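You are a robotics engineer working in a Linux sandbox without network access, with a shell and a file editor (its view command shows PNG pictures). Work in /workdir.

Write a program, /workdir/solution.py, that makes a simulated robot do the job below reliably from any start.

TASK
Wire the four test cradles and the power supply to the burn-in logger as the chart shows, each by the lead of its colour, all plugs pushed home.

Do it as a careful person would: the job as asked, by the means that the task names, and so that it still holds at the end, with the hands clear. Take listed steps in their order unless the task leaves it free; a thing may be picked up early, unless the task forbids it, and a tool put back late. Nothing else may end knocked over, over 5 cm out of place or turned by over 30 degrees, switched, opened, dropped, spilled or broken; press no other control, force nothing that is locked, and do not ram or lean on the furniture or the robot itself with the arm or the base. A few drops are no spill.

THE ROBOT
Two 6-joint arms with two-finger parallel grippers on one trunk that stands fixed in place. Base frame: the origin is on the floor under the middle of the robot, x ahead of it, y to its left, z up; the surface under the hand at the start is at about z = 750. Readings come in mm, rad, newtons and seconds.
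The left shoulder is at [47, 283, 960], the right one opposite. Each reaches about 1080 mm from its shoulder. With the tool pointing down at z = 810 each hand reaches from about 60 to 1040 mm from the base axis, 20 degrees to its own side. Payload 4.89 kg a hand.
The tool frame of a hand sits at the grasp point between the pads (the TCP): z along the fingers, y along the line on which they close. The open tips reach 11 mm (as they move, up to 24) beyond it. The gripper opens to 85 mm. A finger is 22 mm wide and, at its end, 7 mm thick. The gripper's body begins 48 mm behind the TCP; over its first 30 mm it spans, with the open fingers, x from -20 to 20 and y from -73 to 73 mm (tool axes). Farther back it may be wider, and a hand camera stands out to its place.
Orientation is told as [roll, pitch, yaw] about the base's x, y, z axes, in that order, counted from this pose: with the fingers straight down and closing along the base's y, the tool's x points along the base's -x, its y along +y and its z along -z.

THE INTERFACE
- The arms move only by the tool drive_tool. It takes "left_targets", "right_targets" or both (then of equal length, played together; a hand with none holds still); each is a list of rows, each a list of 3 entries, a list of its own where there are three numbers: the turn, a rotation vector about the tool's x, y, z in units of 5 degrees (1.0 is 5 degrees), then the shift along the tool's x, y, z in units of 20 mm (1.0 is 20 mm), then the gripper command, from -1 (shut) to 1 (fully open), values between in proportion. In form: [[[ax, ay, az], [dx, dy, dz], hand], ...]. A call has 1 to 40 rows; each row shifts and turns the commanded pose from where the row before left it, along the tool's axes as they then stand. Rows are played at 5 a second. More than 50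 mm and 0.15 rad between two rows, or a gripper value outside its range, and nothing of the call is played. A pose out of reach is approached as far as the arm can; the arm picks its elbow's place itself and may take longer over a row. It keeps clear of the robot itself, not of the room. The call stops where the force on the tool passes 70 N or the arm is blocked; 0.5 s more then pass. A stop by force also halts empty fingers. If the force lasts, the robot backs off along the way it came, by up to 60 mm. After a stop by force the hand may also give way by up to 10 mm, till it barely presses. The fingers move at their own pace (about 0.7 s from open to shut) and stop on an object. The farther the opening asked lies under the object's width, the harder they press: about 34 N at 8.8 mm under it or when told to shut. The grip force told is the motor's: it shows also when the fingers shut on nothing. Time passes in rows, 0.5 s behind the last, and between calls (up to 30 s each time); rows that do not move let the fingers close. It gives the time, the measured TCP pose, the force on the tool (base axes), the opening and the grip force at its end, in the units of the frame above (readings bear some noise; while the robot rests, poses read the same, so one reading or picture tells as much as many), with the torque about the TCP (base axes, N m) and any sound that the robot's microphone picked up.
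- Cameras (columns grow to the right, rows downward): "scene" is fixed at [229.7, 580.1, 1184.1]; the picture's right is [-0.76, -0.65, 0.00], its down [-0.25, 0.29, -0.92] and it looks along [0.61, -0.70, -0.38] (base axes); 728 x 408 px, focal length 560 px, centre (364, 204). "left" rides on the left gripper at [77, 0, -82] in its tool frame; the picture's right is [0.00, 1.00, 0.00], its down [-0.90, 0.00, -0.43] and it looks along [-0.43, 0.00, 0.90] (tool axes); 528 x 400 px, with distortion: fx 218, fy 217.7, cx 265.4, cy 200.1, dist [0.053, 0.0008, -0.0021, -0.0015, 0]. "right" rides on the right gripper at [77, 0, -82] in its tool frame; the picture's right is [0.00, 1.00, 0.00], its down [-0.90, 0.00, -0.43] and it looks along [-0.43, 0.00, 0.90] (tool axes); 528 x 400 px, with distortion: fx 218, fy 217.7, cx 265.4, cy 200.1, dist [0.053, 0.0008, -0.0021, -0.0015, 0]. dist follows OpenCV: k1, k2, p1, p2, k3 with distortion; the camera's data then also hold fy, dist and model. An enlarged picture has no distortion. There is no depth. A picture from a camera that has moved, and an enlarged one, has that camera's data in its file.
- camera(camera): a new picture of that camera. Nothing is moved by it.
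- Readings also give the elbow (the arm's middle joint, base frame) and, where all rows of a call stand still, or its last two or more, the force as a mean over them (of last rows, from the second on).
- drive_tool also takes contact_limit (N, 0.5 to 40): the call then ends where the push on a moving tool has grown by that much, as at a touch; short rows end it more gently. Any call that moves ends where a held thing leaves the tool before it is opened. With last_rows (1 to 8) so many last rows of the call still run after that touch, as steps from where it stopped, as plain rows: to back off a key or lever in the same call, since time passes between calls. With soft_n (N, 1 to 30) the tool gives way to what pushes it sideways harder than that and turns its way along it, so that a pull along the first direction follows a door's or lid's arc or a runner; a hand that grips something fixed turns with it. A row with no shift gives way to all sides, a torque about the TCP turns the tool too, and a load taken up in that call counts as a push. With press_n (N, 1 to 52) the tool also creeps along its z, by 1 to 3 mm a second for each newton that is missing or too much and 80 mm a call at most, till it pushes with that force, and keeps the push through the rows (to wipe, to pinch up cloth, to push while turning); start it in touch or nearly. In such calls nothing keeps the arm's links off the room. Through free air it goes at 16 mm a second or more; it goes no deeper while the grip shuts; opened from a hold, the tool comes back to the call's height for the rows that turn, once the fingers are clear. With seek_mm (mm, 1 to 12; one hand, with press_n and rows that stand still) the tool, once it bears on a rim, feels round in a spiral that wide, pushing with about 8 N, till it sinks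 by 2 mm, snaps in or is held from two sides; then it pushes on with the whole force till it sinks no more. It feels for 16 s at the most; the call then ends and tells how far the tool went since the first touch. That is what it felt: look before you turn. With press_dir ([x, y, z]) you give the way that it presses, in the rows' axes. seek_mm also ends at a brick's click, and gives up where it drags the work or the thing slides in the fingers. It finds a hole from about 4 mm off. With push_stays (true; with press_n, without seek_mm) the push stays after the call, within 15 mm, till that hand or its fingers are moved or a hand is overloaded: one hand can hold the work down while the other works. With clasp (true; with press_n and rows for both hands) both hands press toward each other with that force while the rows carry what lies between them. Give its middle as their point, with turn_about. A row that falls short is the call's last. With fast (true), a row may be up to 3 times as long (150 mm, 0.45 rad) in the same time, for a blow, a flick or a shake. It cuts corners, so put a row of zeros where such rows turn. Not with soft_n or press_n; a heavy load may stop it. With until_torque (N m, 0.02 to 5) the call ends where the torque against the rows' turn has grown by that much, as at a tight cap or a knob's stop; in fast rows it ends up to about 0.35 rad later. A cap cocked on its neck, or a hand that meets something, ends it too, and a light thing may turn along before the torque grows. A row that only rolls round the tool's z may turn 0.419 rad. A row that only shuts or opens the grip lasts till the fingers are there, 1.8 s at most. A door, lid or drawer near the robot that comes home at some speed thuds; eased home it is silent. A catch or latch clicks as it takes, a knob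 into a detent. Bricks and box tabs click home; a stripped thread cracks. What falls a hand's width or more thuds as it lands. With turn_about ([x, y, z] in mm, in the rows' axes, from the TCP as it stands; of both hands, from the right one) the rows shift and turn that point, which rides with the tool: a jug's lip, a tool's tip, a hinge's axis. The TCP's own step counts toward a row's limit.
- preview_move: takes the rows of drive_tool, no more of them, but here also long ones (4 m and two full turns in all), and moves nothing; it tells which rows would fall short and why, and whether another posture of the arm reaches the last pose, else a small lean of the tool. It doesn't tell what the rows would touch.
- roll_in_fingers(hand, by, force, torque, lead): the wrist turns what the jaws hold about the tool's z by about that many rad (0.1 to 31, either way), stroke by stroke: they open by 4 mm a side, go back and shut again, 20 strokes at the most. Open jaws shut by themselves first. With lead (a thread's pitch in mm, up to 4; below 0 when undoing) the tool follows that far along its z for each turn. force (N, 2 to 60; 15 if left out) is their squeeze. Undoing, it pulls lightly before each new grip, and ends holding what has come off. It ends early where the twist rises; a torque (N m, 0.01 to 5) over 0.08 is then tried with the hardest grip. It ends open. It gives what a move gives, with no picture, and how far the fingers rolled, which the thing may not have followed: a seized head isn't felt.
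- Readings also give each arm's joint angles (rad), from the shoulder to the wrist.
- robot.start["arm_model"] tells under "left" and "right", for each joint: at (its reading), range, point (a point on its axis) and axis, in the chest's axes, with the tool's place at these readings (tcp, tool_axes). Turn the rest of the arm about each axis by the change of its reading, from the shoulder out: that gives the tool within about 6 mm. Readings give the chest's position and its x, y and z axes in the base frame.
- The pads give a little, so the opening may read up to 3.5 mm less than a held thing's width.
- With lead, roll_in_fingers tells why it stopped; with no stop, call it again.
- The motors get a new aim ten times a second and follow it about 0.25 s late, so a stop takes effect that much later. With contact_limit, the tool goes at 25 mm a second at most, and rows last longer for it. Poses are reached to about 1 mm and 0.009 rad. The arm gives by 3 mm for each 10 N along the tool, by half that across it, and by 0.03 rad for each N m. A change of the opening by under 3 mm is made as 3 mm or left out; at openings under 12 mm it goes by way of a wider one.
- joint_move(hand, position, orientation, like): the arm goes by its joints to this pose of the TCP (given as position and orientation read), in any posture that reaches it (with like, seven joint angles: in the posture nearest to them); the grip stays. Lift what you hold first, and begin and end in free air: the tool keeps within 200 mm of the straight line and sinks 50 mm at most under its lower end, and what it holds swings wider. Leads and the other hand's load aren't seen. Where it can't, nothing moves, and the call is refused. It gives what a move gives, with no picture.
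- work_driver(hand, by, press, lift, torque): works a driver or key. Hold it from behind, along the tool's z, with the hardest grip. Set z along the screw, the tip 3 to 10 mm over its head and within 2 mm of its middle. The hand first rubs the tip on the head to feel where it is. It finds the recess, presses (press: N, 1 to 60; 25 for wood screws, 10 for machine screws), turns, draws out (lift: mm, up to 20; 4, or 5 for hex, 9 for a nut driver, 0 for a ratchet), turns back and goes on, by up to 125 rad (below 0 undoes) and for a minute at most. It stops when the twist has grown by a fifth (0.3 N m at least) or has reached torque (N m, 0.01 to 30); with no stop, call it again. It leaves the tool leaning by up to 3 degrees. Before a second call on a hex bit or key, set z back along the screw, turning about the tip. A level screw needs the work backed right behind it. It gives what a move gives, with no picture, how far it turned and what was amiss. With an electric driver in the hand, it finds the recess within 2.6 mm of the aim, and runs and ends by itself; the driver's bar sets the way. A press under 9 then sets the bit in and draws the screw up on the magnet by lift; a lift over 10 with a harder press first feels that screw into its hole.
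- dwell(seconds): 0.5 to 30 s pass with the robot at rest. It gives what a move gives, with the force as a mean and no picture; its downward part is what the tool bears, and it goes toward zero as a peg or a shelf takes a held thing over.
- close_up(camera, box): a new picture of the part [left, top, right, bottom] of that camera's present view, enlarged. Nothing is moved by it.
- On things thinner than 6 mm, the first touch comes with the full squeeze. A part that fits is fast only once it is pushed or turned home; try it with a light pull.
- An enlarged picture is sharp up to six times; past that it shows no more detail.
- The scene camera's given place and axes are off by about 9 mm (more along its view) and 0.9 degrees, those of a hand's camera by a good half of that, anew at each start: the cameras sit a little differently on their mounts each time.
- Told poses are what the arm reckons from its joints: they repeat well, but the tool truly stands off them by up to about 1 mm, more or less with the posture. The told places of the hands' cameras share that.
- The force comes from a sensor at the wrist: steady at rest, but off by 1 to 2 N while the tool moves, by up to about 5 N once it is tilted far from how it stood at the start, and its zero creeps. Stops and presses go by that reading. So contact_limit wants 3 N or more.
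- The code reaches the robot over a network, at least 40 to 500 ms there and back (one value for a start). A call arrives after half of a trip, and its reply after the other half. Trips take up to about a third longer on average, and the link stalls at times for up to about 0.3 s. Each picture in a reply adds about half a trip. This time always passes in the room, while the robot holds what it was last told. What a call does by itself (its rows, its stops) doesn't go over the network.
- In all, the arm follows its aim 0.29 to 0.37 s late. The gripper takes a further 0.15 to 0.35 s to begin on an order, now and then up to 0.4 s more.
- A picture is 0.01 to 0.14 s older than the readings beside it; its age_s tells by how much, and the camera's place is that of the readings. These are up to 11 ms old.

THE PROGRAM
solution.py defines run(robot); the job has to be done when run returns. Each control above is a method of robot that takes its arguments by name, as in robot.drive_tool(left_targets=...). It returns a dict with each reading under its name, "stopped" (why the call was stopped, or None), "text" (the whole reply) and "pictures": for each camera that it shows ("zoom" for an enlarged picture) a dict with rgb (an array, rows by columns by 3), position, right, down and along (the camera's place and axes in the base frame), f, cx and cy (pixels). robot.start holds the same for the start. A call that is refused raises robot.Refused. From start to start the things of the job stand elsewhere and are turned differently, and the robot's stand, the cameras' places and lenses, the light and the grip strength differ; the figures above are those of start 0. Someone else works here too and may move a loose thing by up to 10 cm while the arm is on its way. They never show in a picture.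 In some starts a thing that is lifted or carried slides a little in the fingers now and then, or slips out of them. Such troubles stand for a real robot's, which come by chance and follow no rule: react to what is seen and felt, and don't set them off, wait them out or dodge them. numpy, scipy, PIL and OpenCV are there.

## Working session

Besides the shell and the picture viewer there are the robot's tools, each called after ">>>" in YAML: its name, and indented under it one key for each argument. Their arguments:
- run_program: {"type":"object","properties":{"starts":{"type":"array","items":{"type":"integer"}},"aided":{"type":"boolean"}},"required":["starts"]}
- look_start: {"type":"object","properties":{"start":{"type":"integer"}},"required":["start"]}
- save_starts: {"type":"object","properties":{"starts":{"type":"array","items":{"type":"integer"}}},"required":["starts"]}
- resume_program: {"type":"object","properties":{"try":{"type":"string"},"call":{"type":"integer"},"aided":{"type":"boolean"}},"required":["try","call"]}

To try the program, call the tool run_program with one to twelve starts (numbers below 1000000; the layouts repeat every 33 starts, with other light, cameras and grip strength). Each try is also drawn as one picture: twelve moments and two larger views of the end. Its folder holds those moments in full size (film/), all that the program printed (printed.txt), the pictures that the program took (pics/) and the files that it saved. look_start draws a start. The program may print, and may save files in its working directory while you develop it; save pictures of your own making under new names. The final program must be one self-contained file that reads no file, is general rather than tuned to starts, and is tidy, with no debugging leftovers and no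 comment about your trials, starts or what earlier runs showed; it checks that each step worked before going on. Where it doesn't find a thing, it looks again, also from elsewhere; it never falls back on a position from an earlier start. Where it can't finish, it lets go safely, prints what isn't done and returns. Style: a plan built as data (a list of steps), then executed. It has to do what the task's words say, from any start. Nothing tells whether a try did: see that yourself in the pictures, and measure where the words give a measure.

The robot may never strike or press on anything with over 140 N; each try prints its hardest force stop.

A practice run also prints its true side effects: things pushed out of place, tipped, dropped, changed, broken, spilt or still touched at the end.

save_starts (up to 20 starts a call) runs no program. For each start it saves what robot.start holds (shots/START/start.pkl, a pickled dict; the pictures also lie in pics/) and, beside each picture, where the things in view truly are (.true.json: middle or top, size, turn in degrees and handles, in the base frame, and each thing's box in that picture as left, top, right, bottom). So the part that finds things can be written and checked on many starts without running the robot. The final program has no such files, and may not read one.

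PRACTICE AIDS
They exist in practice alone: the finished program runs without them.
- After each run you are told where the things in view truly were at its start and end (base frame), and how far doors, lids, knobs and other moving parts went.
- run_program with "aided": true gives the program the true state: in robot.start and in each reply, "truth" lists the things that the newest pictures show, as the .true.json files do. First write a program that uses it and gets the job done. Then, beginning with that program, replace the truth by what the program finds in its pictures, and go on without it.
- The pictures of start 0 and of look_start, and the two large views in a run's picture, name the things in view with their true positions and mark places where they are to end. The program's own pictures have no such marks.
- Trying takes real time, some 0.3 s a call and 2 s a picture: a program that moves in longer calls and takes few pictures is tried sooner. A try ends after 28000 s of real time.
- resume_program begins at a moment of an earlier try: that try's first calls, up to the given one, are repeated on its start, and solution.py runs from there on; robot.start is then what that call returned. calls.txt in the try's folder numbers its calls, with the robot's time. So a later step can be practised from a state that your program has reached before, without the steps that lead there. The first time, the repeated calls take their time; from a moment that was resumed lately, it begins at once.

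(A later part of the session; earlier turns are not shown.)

```bash
cd /workdir; cat src/40_row.py src/50_grips.py src/60_held.py src/65_plan.py
```

```text
# ---------------------------------------------------------------------------- sockets and the chart

SOCKET_COUNTS = {WIDE: 4, NARROW: 4, ROUND: 2}
SOCKET_PLAY = 1.4
BOX_HEIGHT = 57.0
SWATCH_COLUMNS = (180, 300)

# One socket in one shot: where it meets the boxes' front plane, and the label under it.
Sighting = namedtuple("Sighting", "hand eye at kind label")


class Socket:
    """A socket with its label and its place as each arm reckons it."""

    def __init__(self, kind, label, places):
        self.kind, self.label, self.places = kind, label, places
        self.at = np.mean(list(places.values()), 0)

    def place(self, hand):
        return self.places.get(hand, self.at)


def ink(grey, size):
    """How much darker each pixel is than the ground round it, from 0 to 1."""
    grey = gaussian_filter(grey, 0.7)
    return 1 - grey / np.maximum(cv2.morphologyEx(grey, cv2.MORPH_CLOSE, np.ones((size, size))), 1)


def patches(mask):
    """The connected parts of a mask, each as (its mask, left, top, width, height, area)."""
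    count, labels, stats, _ = cv2.connectedComponentsWithStats(mask.astype(np.uint8))
    return [(labels == k, *stats[k]) for k in range(1, count) if stats[k, 4] > 12]


def glyph(darkness):
    """A printed character, cut out and scaled so that its size and weight do not matter."""
    rows, columns = np.nonzero(darkness > 0.5 * darkness.max())
    cut = darkness[rows.min():rows.max() + 1, columns.min():columns.max() + 1]
    cut = gaussian_filter(cv2.resize(cut, (16, 20), interpolation=cv2.INTER_LINEAR), 0.8).ravel()
    return (cut - cut.mean()) / (np.linalg.norm(cut - cut.mean()) + 1e-6)


def supply_front(shot):
    """The middle of the yellow power supply's lower front edge, or None."""
    cells = np.indices((250, 700)).transpose(1, 2, 0) * 2.0 + [600, -700]
    points = np.dstack([cells, np.full(cells.shape[:2], BENCH_Z)])
    rgb, seen = shot.rectified(points)
    yellow = seen & (bluishness(rgb) < -0.55) & (rgb[..., 1] > 0.65 * rgb[..., 0])
    yellow = cv2.morphologyEx(yellow.astype(np.uint8), cv2.MORPH_OPEN, np.ones((1, 3)))
    yellow = cv2.morphologyEx(yellow, cv2.MORPH_CLOSE, np.ones((5, 21)))
    found = patches(cv2.morphologyEx(yellow, cv2.MORPH_OPEN, np.ones((21, 21))))
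    if not found:
        return None
    box = cells[max(found, key=lambda patch: patch[5])[0]]
    front = box[box[:, 0] < box[:, 0].min() + 7]
    return np.array([front[:, 0].min() - 2, front[:, 1].mean()])


def sight_sockets(hand, shot, face):
    """The sockets that a shot shows on the front plane."""
    cell = 1 / 3
    heights, sides = np.meshgrid(np.arange(BENCH_Z + BOX_HEIGHT, BENCH_Z, -cell),
                                 shot.eye[1] + np.arange(160, -160, -cell), indexing="ij")
    points = np.dstack([np.full(sides.shape, face), sides, heights])
    rgb, seen = shot.rectified(points)
    darkness = ink(rgb.max(2), 33) * (cv2.erode(seen.astype(np.uint8), np.ones((1, 31))) > 0)
    sightings = []
    for mask, left, top, width, height, area in patches(darkness > 0.35):
        size = np.array([width, height]) * cell - SOCKET_PLAY
        kind = min(KINDS, key=lambda kind: abs(size - kind[4:]).sum())
        under = darkness[top + height + 9:top + height + 90, max(left + width // 2 - 30, 0):left + width // 2 + 30]
        if (abs(size - kind[4:]).max() < 1.8 and area > 0.7 * width * height
                and (under > 0.35).sum() * cell ** 2 > 40):
            weight = cv2.dilate(mask.astype(np.uint8), disc(5)) * ramp(darkness / darkness[mask].mean(), 0.3, 0.8)
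            at = np.tensordot(weight, points, 2) / weight.sum()
            sightings.append(Sighting(hand, shot.eye, at, kind, glyph(under)))
    return sightings


def triangulate(groups):
    """The places of sockets that lie on one level line across the bench, from their sightings."""
    def misses(values):
        out = []
        for side, group in zip(values[2:], groups):
            for seen in group:
                ray = seen.at - seen.eye
                out.append(np.cross([values[0], side, values[1]] - seen.eye, ray / np.linalg.norm(ray)))
        return np.ravel(out)

    first = groups[0][0].at
    values = least_squares(misses, [first[0], first[2], *(group[0].at[1] for group in groups)],
                           loss="soft_l1", f_scale=0.5).x
    return [np.array([values[0], side, values[1]]) for side in values[2:]]


def gather_sockets(sightings):
    """Sockets from left to right, each from the sightings that agree on it."""
    level = np.median([seen.at[2] for seen in sightings])
    groups = []
    for seen in sorted(sightings, key=lambda seen: -seen.at[1]):
        if abs(seen.at[2] - level) < 8:
            if not groups or groups[-1][-1].at[1] - seen.at[1] > 15:
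                groups.append([])
            groups[-1].append(seen)
    places = [{} for _ in groups]
    for hand in {seen.hand for group in groups for seen in group}:
        own = {k: [seen for seen in group if seen.hand is hand] for k, group in enumerate(groups)}
        own = {k: group for k, group in own.items() if group}
        if any(len(group) > 1 for group in own.values()):
            for k, place in zip(own, triangulate(list(own.values()))):
                places[k][hand] = place
    return [Socket(max(KINDS, key=[seen.kind for seen in group].count),
                   np.mean([seen.label for seen in group], 0), place)
            for group, place in zip(groups, places) if place]


def straightened_chart(shot):
    """The chart, with its column of swatches made upright and put at SWATCH_COLUMNS; or None."""
    rgb = np.ascontiguousarray(shot.rgb[::-1, ::-1])
    smooth = cv2.GaussianBlur(rgb, (0, 0), 0.8)
    vivid = (smooth.min(2) < 0.6 * smooth.max(2) - 8).astype(np.uint8)
    bars = [(mask, left, width) for mask, left, _, width, height, area
            in patches(cv2.morphologyEx(vivid, cv2.MORPH_CLOSE, np.ones((1, 91))))
            if width > 40 and 3 < width / height < 10 and area > 0.6 * width * height]
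    swatches = max(([mask for mask, start, length in bars if abs(start - left) + abs(length - width) < 0.3 * width]
                    for _, left, width in bars), key=len, default=[])
    if len(swatches) < 2:
        return None
    mask = np.any(swatches, 0)
    rows = np.nonzero(mask.sum(1) > 40)[0]
    left, right = (np.polyval(theilslopes(ends, rows)[:2], np.arange(len(rgb)))[:, None]
                   for ends in (mask[rows].argmax(1), mask.shape[1] - mask[rows, ::-1].argmax(1)))
    first, last = SWATCH_COLUMNS
    columns = left + (right - left) * (np.arange(first + last) - first) / (last - first)
    pixels = np.dstack([columns, np.indices(columns.shape)[0]]).astype(np.float32)
    chart = cv2.remap(rgb, pixels, None, cv2.INTER_LINEAR, borderMode=cv2.BORDER_REPLICATE)
    return (chart + 8) / (np.median(chart[rows, first - 9:first - 4], (0, 1)) + 8)


def chart_lines(chart):
    """The chart's lines: the colour of each one's swatch and the characters that end its two texts."""
    first, last = SWATCH_COLUMNS
    darkness = ink(chart.mean(2), 25)
    darkness /= np.percentile(darkness[chart[:, first + 5].min(1) < 0.5, last + 10:last + 100], 95)
    letters = sorted(patches(darkness > 0.5), key=lambda patch: patch[1])
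    lines = []
    for source, left, top, width, height, _ in letters:
        band = slice(top, top + height)
        gaps = darkness[band, np.r_[first - 12:first - 3, last + 4:last + 13]].max(0) < 0.5
        if not (first - 28 < left + width < first - 9 and 6 < height < 30 and gaps.sum() > 10):
            continue
        target, edge = None, last + 10
        for mask, start, high, length, tall, _ in letters:
            if last + 6 < start < edge + 13 and top < high + tall / 2 < top + height + 2 and 0.5 < tall / height < 1.5:
                target, edge = mask, start + length
        if edge > last + 60:
            swatch = np.median(chart[band, first + 3:first + 12], (0, 1))
            lines.append((np.log(swatch), *(glyph(darkness * cv2.dilate(mask.astype(np.uint8), disc(3)))
                                            for mask in (source, target))))
    return lines


def read_chart(shot, sockets):
    """The two sockets that each colour of lead is to join, or None if the chart cannot be read."""
    chart = straightened_chart(shot)
    lines = [] if chart is None else chart_lines(chart)
    if len(lines) != len(COLOURS):
        return None
    swatches, sources, inputs = (np.array(column) for column in zip(*lines))
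    inks = np.vstack([np.array(list(TINTS.values())) - 0.45, np.zeros(3), np.full(3, -1.2)])
    colours = [COLOURS[k] for k in linear_sum_assignment(np.linalg.norm(swatches[:, None] - inks, axis=2))[1]]
    wiring = {colour: [] for colour in colours}
    for kind, characters in ((NARROW, sources), (WIDE, inputs)):
        choice = [socket for socket in sockets if socket.kind is kind]
        match = characters @ np.array([socket.label for socket in choice]).T
        for line, k in zip(*linear_sum_assignment(-match)):
            if match[line, k] < 0.45:
                return None
            wiring[colours[line]].append(choice[k])
    if sorted(map(len, wiring.values())) != [0, 2, 2, 2, 2]:
        return None
    supply = [socket for socket in sockets if socket.kind is ROUND]
    return {colour: ends or supply for colour, ends in wiring.items()}


# ------------------------------------------------------------------------------------------- grips

# The outer outline of a finger: how far it stands beyond the pad's face, how far above the tip.
FINGER_OUTLINE = [(0, 0), (2.3, 0), (4.7, 0), (7, 0), (7, 5), (10.5, 6.5), (14.5, 8), (15, 14), (15, 20), (15, 27),
                  (15, 33), (19, 37), (23, 40), (27, 43), (32, 44), (37, 51), (41, 60), (46, 73), (52, 85)]
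BEST_PITCH = -15.0
CARRY_Z = BENCH_Z + 58.0

# A way to take a lead, with the finger tips at a height over the bench. A firm grip can push the plug home.
Grip = namedtuple("Grip", "hand pose opening width height firm cost")


@functools.lru_cache(maxsize=None)
def gripper_points(opening, width):
    """Points on the gripper, and on the way of its closing fingers, in the tool frame."""
    tip = finger_length(width)
    outline = [(opening / 2 + out, up) for out, up in FINGER_OUTLINE]
    outline += [(half, 0) for half in np.arange(width / 2 + 2.5, opening / 2, 1.5)]
    points = [(x, side * half, tip - up) for half, up in outline for side in (1, -1) for x in np.linspace(-11, 11, 7)]
    points += [(x, y, tip - up) for up, half_x, half_y in ((45, 19.5, 20), (70, 21, 40), (100, 37.5, 40))
               for x, y in grid([-half_x, half_x], [-half_y, 0, half_y])]
    points += [CAMERA_EYE + (x, y, 25) for x, y in grid([-25, 0, 25], [-25, 0, 25])]
    return np.array(points)


def gripping_pose(hand, at, yaw, opening, width, roll, pitch, height):
    """The pose with the finger tips astride a place and their lowest corner at a height over the bench."""
    tips = np.array([0, 0, finger_length(width)])
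    sunk = (opening / 2 + 7) * abs(math.sin(math.radians(roll))) + 11 * abs(math.sin(math.radians(pitch)))
    return Pose.putting(tips, np.append(at, BENCH_Z + height + sunk), roll, pitch, hand.wrist_yaw(at, yaw))


def regripped(grip, opening, roll, height, aside=0.0):
    """The pose of a grip with another opening, lean and height, moved sideways to the left."""
    _, pitch, yaw = grip.pose.angles
    at = placed([0, aside], grip.pose.world([0, 0, finger_length(grip.width)]), yaw)
    return gripping_pose(grip.hand, at, yaw, opening, grip.width, roll, pitch, height)


def body_grips(hand, plug):
    """Grips on the plug's body: square ones, then raised, leaning and reversed ones."""
    width = plug.width
    styles = [(0, pitch, 0, abs(pitch - BEST_PITCH) / 8) for pitch in (BEST_PITCH, -22, -8, 0)]
    styles += [(0, pitch, CORD + 0.6, 10.5 - pitch / 8) for pitch in (0, -6)]
    styles += [(side * roll, 0, 0, cost) for side in (1, -1)
               for roll, cost in ((6, 4.2), (10, 5), (13, 5.6), (15, 6), (17, 8), (19, 11))]
    for (roll, pitch, height, cost), play, back, aside, flip in itertools.product(
            styles, (9, 6.5, 4.5), (14.5, 17, 9, 22, 3), (0, 1.5, -1.5), (0, 180)):
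        upper_tip = (width + play + 7) * abs(math.sin(math.radians(roll)))
        if upper_tip > 7.5 or abs(aside) > play / 2 - 1.7 or (flip and pitch not in (0, BEST_PITCH)):
            continue
        pose = gripping_pose(hand, placed([-back, aside], plug.at, plug.yaw), plug.yaw + flip,
                             width + play, width, roll, pitch, height)
        yield Grip(hand, pose, width + play, width, height, not flip and 14 < back < 20,
                   cost + 3 * max(upper_tip - 5.8, 0) + (9 - play) / 2.5
                   + abs(back - 14.5) / 4 + abs(aside) / 3 + flip / 360)


def cord_grips(hand, trail):
    """Grips on the cord, the nearer to the plug the better."""
    for (k, (at, yaw)), roll, play, flip in itertools.product(enumerate(trail[:-2]), (0, 7, -7), (10, 7), (0, 180)):
        pose = gripping_pose(hand, at, yaw + flip, CORD + play, CORD, roll, 0, 0)
        yield Grip(hand, pose, CORD + play, CORD, 0, False, 7 + k / 3 + abs(roll) / 4 + (10 - play) / 3 + flip / 360)


def room_for(grip, bench, heights):
    """How far the gripper stays above all that is in its way, at the grip and a little beside it."""
    points = grip.pose.world(gripper_points(grip.opening, grip.width))
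    return [(points[:, 2] - BENCH_Z - bench.sample(layer, points[:, :2])).min() for layer in heights]


def raised(pose, height):
    """The pose with its finger tips at another height."""
    return Pose([*pose.at[:2], height + finger_length(PLUG_HEIGHT)], *pose.angles)


def moved(pose, plug, at, yaw):
    """The pose that brings a plug, held at that pose, to another place and heading."""
    change = yaw - plug.yaw
    place = placed(pose.at[:2] - plug.at, at, change)
    return Pose(np.append(place, pose.at[2]), *(pose.angles + [0, 0, change]))


# -------------------------------------------------------------------------- the plug in the fingers

EDGE_RADIUS = 1.5


class Hold(namedtuple("Hold", "front pitch")):
    """The middle of the plug's front face in the tool frame, and the tool's pitch that keeps it level."""

    def pose(self, at, yaw=0.0):
        return Pose.putting(self.front, at, pitch=self.pitch, yaw=yaw)

    def points(self, offsets):
        """Points given from the front face (ahead, to the left, up), in the tool frame."""
        return self.front + np.asarray(offsets) @ turn(pitch=self.pitch) @ TOOL_DOWN

    def slid(self, up, tilt):
        """The hold after the plug has risen between the pads and tipped its nose up."""
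        pivot = self.points([-14, 0, up])
        tipped = Hold(pivot, self.pitch + tilt)
        return tipped._replace(front=tipped.points([14, 0, 0]))


def plug_height(plug):
    return PLUG_HEIGHT + plug.kind.width - plug.width


def held_width(hand, plug):
    """The plug's breadth between the fingers, which tells whether it is held flat or on its edge."""
    return PLUG_HEIGHT if hand.gap < PLUG_HEIGHT + 1 else plug.kind.width


def expected_hold(pose, plug, bench_z=BENCH_Z):
    """How a plug that lies on the bench comes to sit in fingers that close at this pose."""
    front = (np.append(plug.at, bench_z + plug_height(plug) / 2) - pose.at) @ pose.axes
    across = np.append(heading(pose.angles[2] + 90), 0.0) @ pose.axes
    return Hold(front - across * front[1] / across[1], pose.angles[1])


def standing_out(rgb, colour):
    """A measure that is higher on a lead of this colour than on the grey things behind it."""
    light = np.log(rgb + 10)
    if colour in TINTS:
        tint = light - light.mean(-1, keepdims=True)
        return np.clip(tint @ TINTS[colour] / np.sum(np.square(TINTS[colour])), 0, 0.7)
    return light.mean(-1) * (1 if colour == "white" else -1)


def outline_rows(shot, plug, hold):
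    """The picture's rows that bound a held plug's body, at its rear and at its front."""
    corners = grid([-EDGE_RADIUS, EDGE_RADIUS - plug.kind.length],
                   np.array([-1, 1]) * (plug_height(plug) / 2 - EDGE_RADIUS))
    points = hold.points(np.insert(corners, 1, 0, axis=1))
    rows, rim = shot.project(points)[:, 1], EDGE_RADIUS * shot.f / ((points - shot.eye) @ shot.axes[:, 2])
    return (rows - rim).min(), (rows + rim).max()


def seen_hold(hand, plug, hold):
    """The hold that fits the plug's outline in a picture of the fingers, starting from an expected one."""
    shot = Shot(hand.picture([198, 190, 330, 290]), hand.eye, hand.eye_axes)
    layer = gaussian_filter(standing_out(shot.rgb, plug.colour), 1.0)
    rows = np.arange(len(layer), dtype=float)
    ends = hold.points([[0, 0, 0], [-plug.kind.length, 0, 0]])
    middle = np.polyval(np.polyfit(*shot.project(ends).T[::-1], 1), rows)
    scale = shot.f / ((ends.mean(0) - shot.eye) @ shot.axes[:, 2])

    def edges(offsets, sign):
        columns = middle[:, None] + scale * offsets
        values = map_coordinates(layer, np.broadcast_arrays(rows[:, None], columns), order=1, mode="nearest")
        rise = np.pad(np.median(sign * (values[6:] - values[:-6]), 1), 3)
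        return 19 * gaussian_filter(np.clip(rise, 0, 0.2) * (rise == maximum_filter(rise, 9)), 1.5)

    shoulder = np.linspace(max(plug.width / 2 - 3.5, 3.2), plug.width / 2 - 1.2, 5)
    rear = (edges(shoulder, 1) + edges(-shoulder, 1)) / 2
    front = edges(np.linspace(-1, 1, 15) * (plug.width / 2 - 1.5), -1)

    def fit(slide):
        first, last = outline_rows(shot, plug, hold.slid(*slide))
        return (math.sqrt(np.interp(first, rows, rear)) + math.sqrt(np.interp(last, rows, front))
                - abs(slide) @ [0.06, 0.02])

    return hold.slid(*max(grid(np.arange(-5, 11, 0.25), np.arange(-40, 21, 1.0)), key=fit))


def seated_contrast(shot, colour, socket):
    """How clearly a shot shows a plug of this colour standing in a socket."""
    half = socket.kind.width / 2
    along = np.linspace(-socket.kind.length + 4, -4, 9)

    def strip(sides):
        points = socket.at + np.insert(grid(along, sides), 2, PLUG_HEIGHT / 2, axis=1)
        return np.median(standing_out(shot.rectified(points[None])[0], colour))

    return max(strip(shift + np.linspace(-1, 1, 3) * (half - 3))
               - max(strip([shift + side * (half + 9)]) for side in (1, -1)) for shift in range(-4, 5, 2))


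# ---------------------------------------------------------------------------------------- the plan

# The steps: lay a lead out straight in a lane, and push one of its plugs home in a socket.
LayOut = namedtuple("LayOut", "colour lane")
PlugIn = namedtuple("PlugIn", "colour socket")

LANE_DEPTHS = (236.0, 190.0, 140.0)
LAID_SPAN = CORD_LENGTH - 6
PATIENCE = 12


class Lane:
    """A place for a straight lead, at a depth before the boxes, on the left or the right of their row."""

    def __init__(self, face, middle, depth, side):
        self.depth, self.side = depth, side
        self.centre = np.array([face - depth, middle + 26 + side * 252])
        self.line = self.centre + np.linspace([0, -240], [0, 240], 97)

    def laid(self, plug, end):
        """A plug as it lies at the left (1) or right (-1) end of the lane."""
        return plug._replace(at=self.centre + [0, end * (LAID_SPAN / 2 + RELIEF + plug.kind.length)], yaw=90.0 * end)


def lane_misfit(lane, sockets, middle):
    """Leads belong on the side of their sockets, and the longer their loop will be, the farther from the boxes."""
    first, second = (socket.at[1] for socket in sockets)
    loop = (CORD_LENGTH - 0.6 * abs(first - second)) / 2
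    shallow = (LANE_DEPTHS[0] - lane.depth) / 100
    return 3 * (lane.side * ((first + second) / 2 - middle) < 0) + shallow ** 2 * (loop - 95) / 10


def hindrance(bench, line, other):
    """How much a lead that is still to be moved gets in the way of lifting this one."""
    if line is None or other is None:
        return 5.0 * (line is None)
    crowded = ramp(-distances(line[[4, -5]], other), -40, -8).sum()
    return 20 * ramp(bench.covered(line, other).sum(), 0.3, 1.0) + bench.covered(line, other).sum() / 5 + crowded


def sorting_steps(job, colours, lanes):
    """The order in which to lift these leads, those on top before those beneath, and a lane for each."""
    lines = job.lines()
    misfit = {colour: np.array([lane_misfit(lane, job.wiring[colour], job.middle) for lane in lanes])
              for colour in colours}
    blocks = {colour: np.array([10 * ramp(-distances(lane.line, line).min(), -28, -6) ** 2 for lane in lanes])
              for colour, line in lines.items()}
    hindered = {(first, later): hindrance(job.bench, lines.get(first), lines.get(later))
                + 6 * (job.attempts[first] // 4) for first, later in itertools.permutations(colours, 2)}

    def rated(order):
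        costs = np.reshape([misfit[colour] + sum(blocks.get(later, 0) for later in order[k + 1:])
                            for k, colour in enumerate(order)], (-1, len(lanes)))
        rows, columns = linear_sum_assignment(costs)
        cost = costs[rows, columns].sum() + sum(hindered[pair] for pair in itertools.combinations(order, 2))
        return cost, [LayOut(colour, lanes[k]) for colour, k in zip(order, columns)]

    return min(map(rated, itertools.permutations(colours)), key=lambda entry: entry[0])[1]


def make_plan(job):
    """The list of the steps that are left, but for those that have failed too often.

    A lead that is plugged in would come to lie over the loose ones and catch them. So all are first
    sorted into lanes beyond the reach of the loops, and then plugged in from the nearest lane to the
    farthest. Each one's inner end goes first, which draws the other end along instead of pushing it over.
    """
    lanes = [Lane(job.face, job.middle, depth, side) for depth in LANE_DEPTHS for side in SIDES.values()]
    loose = [colour for colour in job.wiring if len(job.loose_ends(colour)) == 2]
    laid = {colour: lane for colour in loose for lane in lanes if job.finished(LayOut(colour, lane))}
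    sorting = sorting_steps(job, [colour for colour in loose if colour not in laid],
                            [lane for lane in lanes if lane not in laid.values()])
    laid.update(sorting)

    def rank(end):
        lane = laid.get(end.colour)
        return job.attempts[end] // 5, (lane.depth, lane.side, lane.side * end.socket.at[1]) if lane else ()

    laying = [step for step in sorting if not job.seated and job.attempts[step.colour] < PATIENCE]
    plugging = [end for colour in job.wiring for end in job.loose_ends(colour) if job.attempts[end] < PATIENCE]
    return laying + sorted(plugging, key=rank)
```

```bash
cd /workdir; sed -n 1,330p src/70_job.py
```

```text
# ----------------------------------------------------------------------------------------- the job

# The force in newtons at which a move gives way, and the cost of a grip that has to push a cord aside.
TUG = 6.0
CRAMPED = 22.0


class Job:
    """What is known of the room, and the actions that the steps are made of."""

    def __init__(self, rig):
        self.rig = rig
        self.face = self.middle = self.bench = None
        self.sockets, self.wiring = [], {}
        # By the step that plugs them in: the loose plugs, the grips tried on them, and for the
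        # seated ones the number of sounds that had been heard when they were last seen in place.
        self.plugs, self.tried, self.seated = {}, defaultdict(list), {}
        self.attempts = Counter()

    def loose_ends(self, colour):
        return [end for end in (PlugIn(colour, socket) for socket in self.wiring[colour]) if end not in self.seated]

    # ----- looking

    def hover(self, hand, eye, pitches=(0, -12, -24, -36)):
        """The pose that puts the hand's camera at a place, as upright as the arm's reach allows."""
        poses = [Pose.putting(hand.eye, np.array(eye, float), pitch=pitch) for pitch in pitches]
        return next((pose for pose in poses if hand.spare_reach(pose) > 25), poses[-1])

    def make_room(self, hand, *places):
        """Have the other hand draw back towards the robot unless it is well clear of these places."""
        other = self.rig.other(hand)
        nearest = max(other.side * place[1] for place in places)
        if other.aim.at[0] > 450 and (other.side * other.aim.at[1] < nearest + 420 or other.aim.at[2] < BENCH_Z + 200):
            other.move(Pose([430, other.side * 340, 1040]))

    def go(self, *stages):
        """Move one hand or both through free air, if need be by way of places nearer to the shoulders."""
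        hands = list(stages[0])
        if len(hands) == 1:
            self.make_room(hands[0], *(stage[hands[0]].at for stage in stages))
        if self.rig.move(*stages):
            return
        inward = {hand: np.append(70 * heading(bearing(hand.shoulder - hand.aim.at)), 0.0) for hand in hands}
        if not self.rig.move({hand: hand.aim.shifted(inward[hand]) for hand in hands},
                             {hand: stages[0][hand].shifted(inward[hand]) for hand in hands}, *stages):
            raise Trouble("an arm was held up on its way")

    def find_supply(self, views):
        left = self.rig.hands[0]
        for x, y in views:
            left.asked_gap = FULL_GAP
            self.go({left: Pose([x, y, 1070])})
            front = supply_front(left.shot([0, 0, 528, 400]))
            if front is not None:
                yield front

    def find_sockets(self):
        """Look along the boxes from above and from low in front, starting at the supply."""
        fronts = self.find_supply([(720, 230), (780, 330), (660, 120), (760, 0)])
        for (face, start), shift in zip(fronts, (0, 35, -35, 15)):
            sightings = []
            for along, back, up, pitch in ((-20, 130, 190, -25), (-150, 185, 125, -50), (-280, 130, 190, -25)):
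                sides = dict(zip(self.rig.hands, start + shift + along - np.array([0, 370])))
                for hand in sides:
                    hand.asked_gap = FULL_GAP
                self.rig.move({hand: self.hover(hand, [face - back, y, BENCH_Z + up], [pitch, pitch - 12])
                               for hand, y in sides.items()})
                for hand, y in sides.items():
                    shot = hand.look([[face, y + dy, BENCH_Z + dz] for dy, dz in grid([-150, 150], [5, BOX_HEIGHT])])
                    sightings += sight_sockets(hand, shot, face)
            self.sockets = gather_sockets(sightings) if sightings else []
            if Counter(socket.kind for socket in self.sockets) == SOCKET_COUNTS:
                self.face = np.mean([socket.at[0] for socket in self.sockets])
                self.middle = (self.sockets[0].at[1] + self.sockets[-1].at[1]) / 2
                return
        raise Trouble("the ten sockets were not all found")

    def read_wiring(self):
        logger = np.mean([socket.at[1] for socket in self.sockets if socket.kind is WIDE])
        hand = self.rig.hands[int(logger < 0)]
        views = (170, 0, 170, 175), (130, 25, 170, 175), (210, -30, 200, 250), (150, -40, 190, 190)
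        for back, aside, up, half in views:
            self.go({hand: self.hover(hand, [self.face - back, logger + aside, BENCH_Z + up], [-68])})
            board = [[self.face + 160, logger + dy, BENCH_Z + dz] for dy, dz in grid([-half, half], [50, 210])]
            self.wiring = read_chart(hand.look(board), self.sockets) or {}
            if self.wiring:
                return
        raise Trouble("the chart could not be read")

    def enter(self, shot, close=False):
        """Add a shot to the map, leaving out the plugs that are in their sockets."""
        self.bench.add(shot, close)
        for colour, socket in self.seated:
            ends = np.array([socket.at - [socket.kind.length + 4, 0, 0], socket.at])
            shadows = shot.eye + (ends - shot.eye) * (shot.eye[2] - BENCH_Z - 4) / (shot.eye[2] - socket.at[2])
            self.bench.likeness[colour][self.bench.near(shadows[:, :2], socket.kind.width / 2 + 5)] = 0

    def survey(self):
        """Map the bench with both hands, check the seated plugs and find the loose ones."""
        for hand in self.rig.hands:
            hand.asked_gap = FULL_GAP
        self.rig.move({hand: self.hover(hand, [self.face - 175, self.middle + hand.side * 250, BENCH_Z + 370])
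                       for hand in self.rig.hands})
        shots = [hand.look([[self.face - back, self.middle + hand.side * out, BENCH_Z]
                            for back, out in grid([-25, 265], outs)])
                 for hand in self.rig.hands for outs in ([-20, 290], [260, 570])]
        for end, heard in list(self.seated.items()):
            shot = min(shots, key=lambda shot: abs(shot.project(end.socket.at)[0] - shot.rgb.shape[1] / 2))
            if seated_contrast(shot, *end) > 0.2:
                self.seated[end] = len(self.rig.sounds)
            elif any("pop" in sound for sound in self.rig.sounds[heard:]):
                del self.seated[end]
        self.bench = Bench(self.face, self.middle)
        for shot in shots:
            self.enter(shot)
        self.match_plugs()

    def match_plugs(self):
        """Find in the map the plug for each socket that is still empty."""
        self.plugs = {}
        for colour in COLOURS:
            ends = self.loose_ends(colour)
            plugs = self.bench.find_plugs(colour, [end.socket.kind for end in ends]) if ends else []
            cost = [[np.sum((plug.at - end.socket.at[:2]) ** 2) + 1e9 * (plug.kind is not end.socket.kind)
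                     for end in ends] for plug in plugs]
            if plugs:
                self.plugs.update({ends[k]: plugs[j] for j, k in zip(*linear_sum_assignment(cost))})

    def look_down(self, places, half_size):
        """Map the bench round a place for each hand afresh, from close above it."""
        stage = {}
        for hand, (x, y) in places.items():
            eyes = {pitch: np.array([min(x - 25 + 3.5 * pitch, self.face - 50), y, BENCH_Z + 225 + pitch])
                    for pitch in (0, -10, -20, -28)}
            poses = [Pose.putting(hand.eye, eye, pitch=pitch) for pitch, eye in eyes.items()]
            stage[hand] = next((pose for pose in poses if hand.spare_reach(pose) > 30), poses[-1])
            hand.asked_gap = FULL_GAP
        self.go(stage)
        for hand, place in places.items():
            corners = place + grid([-1, 1], [-1, 1]) * half_size
            self.enter(hand.look(np.insert(corners, 2, BENCH_Z, axis=1)), close=True)

    def find(self, *ends):
        """Make sure that these plugs are in the map; if they are not, go over the bench from close by."""
        for shift in (0, 60):
            if all(end in self.plugs for end in ends):
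                return
            for out in (390, 200, 10):
                self.look_down({hand: np.array([self.face - 125, self.middle + out + shift - back])
                                for hand, back in zip(self.rig.hands, (0, 440))}, [125, 150])
            self.match_plugs()
        if not all(end in self.plugs for end in ends):
            raise Trouble("a plug was not found")

    def look_closely(self, ends):
        """Place a plug for each hand more exactly, from just above it."""
        self.look_down({hand: middle_of(self.plugs[end]) for hand, end in ends.items()}, [75, 100])
        for end in ends.values():
            plug = self.plugs[end]
            fits = [self.bench.plug_at(plug.colour, plug.kind, blob) for blob in self.bench.blobs(plug.colour)
                    if np.linalg.norm(blob - middle_of(plug)) < 40]
            if max((fit.fit for fit in fits), default=0) < 0.5:
                raise Trouble("the plug is not where it was")
            self.plugs[end] = max(fits, key=lambda fit: fit.fit)

    def left_to_right(self, colour):
        """The loose ends of a lead that are in the map."""
        return sorted((end for end in self.plugs if end.colour == colour), key=lambda end: -self.plugs[end].at[1])

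    def lines(self):
        """The course of each lead that has both plugs loose, from left to right."""
        plugs = {colour: [self.plugs[end] for end in self.left_to_right(colour)] for colour in COLOURS}
        return {colour: self.bench.trace(*pair) for colour, pair in plugs.items() if len(pair) == 2}

    # ----- choosing

    def heights(self, plug, trail=(), cords=True):
        """How high things stand on the bench, but for a plug and a stretch of its cord."""
        bench = self.bench
        own = bench.footprint(plug, 2.3)
        if len(trail):
            own |= bench.near([at for at, _ in trail], CORD / 2 + 2.3)
        loose = np.zeros(own.shape, np.float32)
        for colour, likeness in bench.likeness.items():
            there = gaussian_filter(likeness, 0.8) > 0.5
            height = np.full(own.shape, CORD)
            across = there & bench.footprint(plug, -1.5)
            if colour != plug.colour and colour in COLOURS and across.sum() > 20:
                height[bench.near(bench.cells[across].mean(0), 25)] = PLUG_HEIGHT + CORD
            for end in self.seated:
                if end.colour == colour:
                    away = np.linalg.norm(bench.cells - end.socket.at[:2] + [36, 0], axis=2)
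                    height = np.maximum(height, 44 * ramp(-away, -100, -15))
            loose = np.maximum(loose, height * there * cords)
        thick = cv2.morphologyEx((~own & (loose > 0)).astype(np.uint8), cv2.MORPH_OPEN, disc(9))
        loose = np.maximum(loose, thick * PLUG_HEIGHT)
        for other in self.plugs.values():
            if other.colour != plug.colour:
                loose = np.maximum(loose, bench.footprint(other, 0) * PLUG_HEIGHT)
        heights = np.pad(loose * ~own, ((0, 220), (0, 0))).astype(np.float32)
        beyond = bench.corner[0] + np.arange(len(heights))[:, None] - self.face
        sides = bench.cells[0, :, 1]
        row = (sides < self.sockets[0].at[1] + 45) & (sides > self.sockets[-1].at[1] - 55)
        heights[(beyond >= 0) & row] = BOX_HEIGHT
        for socket in self.sockets:
            aside = abs(sides - socket.at[1])
            if socket.kind is NARROW:
                heights[(beyond > 8) & (aside < 50)] = 105
            if any(end.socket is socket for end in self.seated):
                plugged = (beyond > -40) & (beyond < 0) & (aside < socket.kind.width / 2 + 3)
                heights[plugged] = socket.at[2] - BENCH_Z + 8
        heights[beyond.ravel() > 80] = 300
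        return heights, cv2.dilate(heights, disc(5))

    def reaches(self, hand, hold, socket):
        return hand.spare_reach(hold.pose(socket.place(hand) + [8, 0, 0])) > 12

    def best_grip(self, end, hands, to_plug_in):
        """The best way to take a plug. If it is to be plugged in, a grip that can push it home is
        preferred, and as a last resort one on its cord will do to move it."""
        plug, socket = self.plugs[end], end.socket

        def style(grip):
            return grip.firm, grip.width, grip.height, *np.round(grip.pose.angles[:2])

        def rated(grip):
            far = grip.hand.side * (socket.at[1] if grip.firm else plug.at[1]) < 0
            return grip._replace(cost=grip.cost + 0.7 * far + 8 * (not grip.firm) + 3 * used[style(grip)])

        def best_of(grips, heights, extra):
            best = None
            for grip in sorted(map(rated, grips), key=lambda grip: grip.cost):
                if best and best.cost <= grip.cost + extra:
                    break
                spare = min(grip.hand.spare_reach(grip.pose.shifted(UP * up)) for up in (0, 70))
                if spare < 10 or (grip.firm and not self.reaches(grip.hand, expected_hold(grip.pose, plug), socket)):
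                    continue
                exact, wide = room_for(grip, self.bench, heights)
                cost = grip.cost + extra + 2 * (wide < -0.1) + 1.5 * (spare < 35)
                if exact >= -0.1 and (best is None or cost < best.cost):
                    best = grip._replace(cost=cost)
            return best

        used = Counter(map(style, self.tried[end]))
        body = [grip for hand in hands for grip in body_grips(hand, plug)]
        body = [grip._replace(firm=False) for grip in body] + [grip for grip in body if grip.firm and to_plug_in]
        choice = [best_of(body, self.heights(plug), 0)]
        if choice[0] is None or choice[0].cost > 15:
            choice.append(best_of(body, self.heights(plug, cords=False), CRAMPED))
            if to_plug_in:
                trail = self.bench.cord_of(plug, 200)
                cord = [grip for hand in hands for grip in cord_grips(hand, trail)]
                choice.append(best_of(cord, self.heights(plug, trail), 6))
        return min(filter(None, choice), key=lambda grip: grip.cost, default=None)

    def crowding(self, places, plug, moving):
        """How badly each place would do for a plug, of whose cord some length moves with it."""
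        bench = self.bench
        own = (bench.likeness[plug.colour] > 0.2) & bench.near(plug.at, moving)
        blocked = (self.heights(plug)[0][:len(own)] > 0) & ~own | ~bench.top
        room = cv2.distanceTransform((~blocked).astype(np.uint8), cv2.DIST_L2, 5)
        return 6 * np.maximum(30 - bench.sample(room, places), 0) + 2 * np.maximum(places[:, 0] - self.face + 80, 0)

    def free_spot(self, grip, end, anchor, span, shift=0.0):
        """A cost and the pose that lays a plug down where it can be taken by an arm that reaches its socket.

        A cord that is pushed buckles and twists its plug over, so the spot keeps a span from an anchor.
        Other things being equal, it lies at the given shift from where the plug is.
        """
        plug, socket = self.plugs[end], end.socket
        places = self.bench.cells[65:245:6, 90:-90:6].reshape(-1, 2)
        distance, miss, taut = (np.linalg.norm(places - point, axis=1)
                                for point in (middle_of(plug), middle_of(plug) + shift, anchor))
        cost = self.crowding(places, plug, 90) + miss / 4 + 100 * (distance < 20)
        cost += np.linalg.norm(places - socket.at[:2], axis=1) / 10
        cost += np.maximum(0.8 * (span - taut), 0.3 * (taut - span))
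        cost += sum(35 * fouling(anchor, places, line)
                    for colour, line in self.lines().items() if colour != plug.colour)
        for other in self.seated:
            away = np.linalg.norm(places - other.socket.at[:2], axis=1)
            cost += 2 * np.maximum(100 - away, 0) + (other.colour == plug.colour) * 5 * np.maximum(away - 380, 0)
        for k in np.argsort(cost)[:2000]:
            along = plug.yaw + np.clip(wrap(bearing(places[k] - anchor) - plug.yaw), -60, 60)
            for yaw in along - np.sign(along) * np.array([0, 40, 80]):
                laid = plug._replace(at=places[k] + heading(yaw) * plug.kind.length / 2, yaw=yaw)
                pose = moved(grip.pose, plug, laid.at, yaw)
                retakes = (next(body_grips(hand, laid)) for hand in self.rig.hands)
                if (grip.hand.spare_reach(pose.shifted(UP * 60)) > 15 and any(
                        again.hand.spare_reach(again.pose.shifted(UP * 70)) > 20
                        and self.reaches(again.hand, expected_hold(again.pose, laid), socket) for again in retakes)):
                    return cost[k], pose
        raise Trouble("there is no free spot for the plug")

    # ----- handling

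    def take(self, grips):
        """Take the plug of each end with its grip; gives how each one then sits in the fingers."""
        high, low = {}, {}
        for end, grip in grips.items():
            self.tried[end].append(grip)
            hand, pose = grip.hand, grip.pose
            hand.asked_gap = grip.opening
            above = [pose.shifted([min(self.face - 60 - pose.at[0], 0), 0, up]) for up in (110, 90, 70)]
            high[hand] = next((pose for pose in above if hand.spare_reach(pose) > 15), above[-1])
            low[hand] = pose.shifted(UP * (55 if pose.at[0] > self.face - 70 else 20))
        self.go(high, low)
        return {end: self.close_on(grip, self.plugs[end]) for end, grip in grips.items()}

    def close_on(self, grip, plug):
        """Feel down to the bench and close the fingers; gives how the plug then sits in them."""
        hand, roll = grip.hand, grip.pose.angles[0]
        hand.idle_force = hand.force
        for up, step in ((6, 45), (0 if grip.height else -0.8 - abs(roll) / 15, 2)):
            self.feel({hand: grip.pose.shifted(UP * up)}, step, 2.0)
        short = hand.pose.at[2] - grip.pose.at[2]
        if short + grip.height > (1.5 if grip.width == CORD else 5.8):
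            raise Trouble("the fingers met something on their way down")
        ground = short if short < 2 and not grip.height and (hand.force - hand.idle_force)[2] > 1.5 else 0.0
        if abs(roll) > 11:
            # Fingers that lean this far would pop the plug out: draw it aside and straighten up first.
            opening, side = grip.width + 2, -np.sign(roll)
            hand.grip(opening)
            way = [regripped(grip, opening, lean, short, side * aside) for lean, aside in ((roll, 0), (roll / 2, 17))]
            hand.move(*way, step=3, contact_limit=15)
        before = hand.force
        hand.grip(0.0)
        if short + grip.height > 2 and (hand.force - before)[2] > 2.5:
            raise Trouble("a finger has wedged a cord")
        if hand.gap < (1.5 if grip.width == CORD else PLUG_HEIGHT - 1.5):
```

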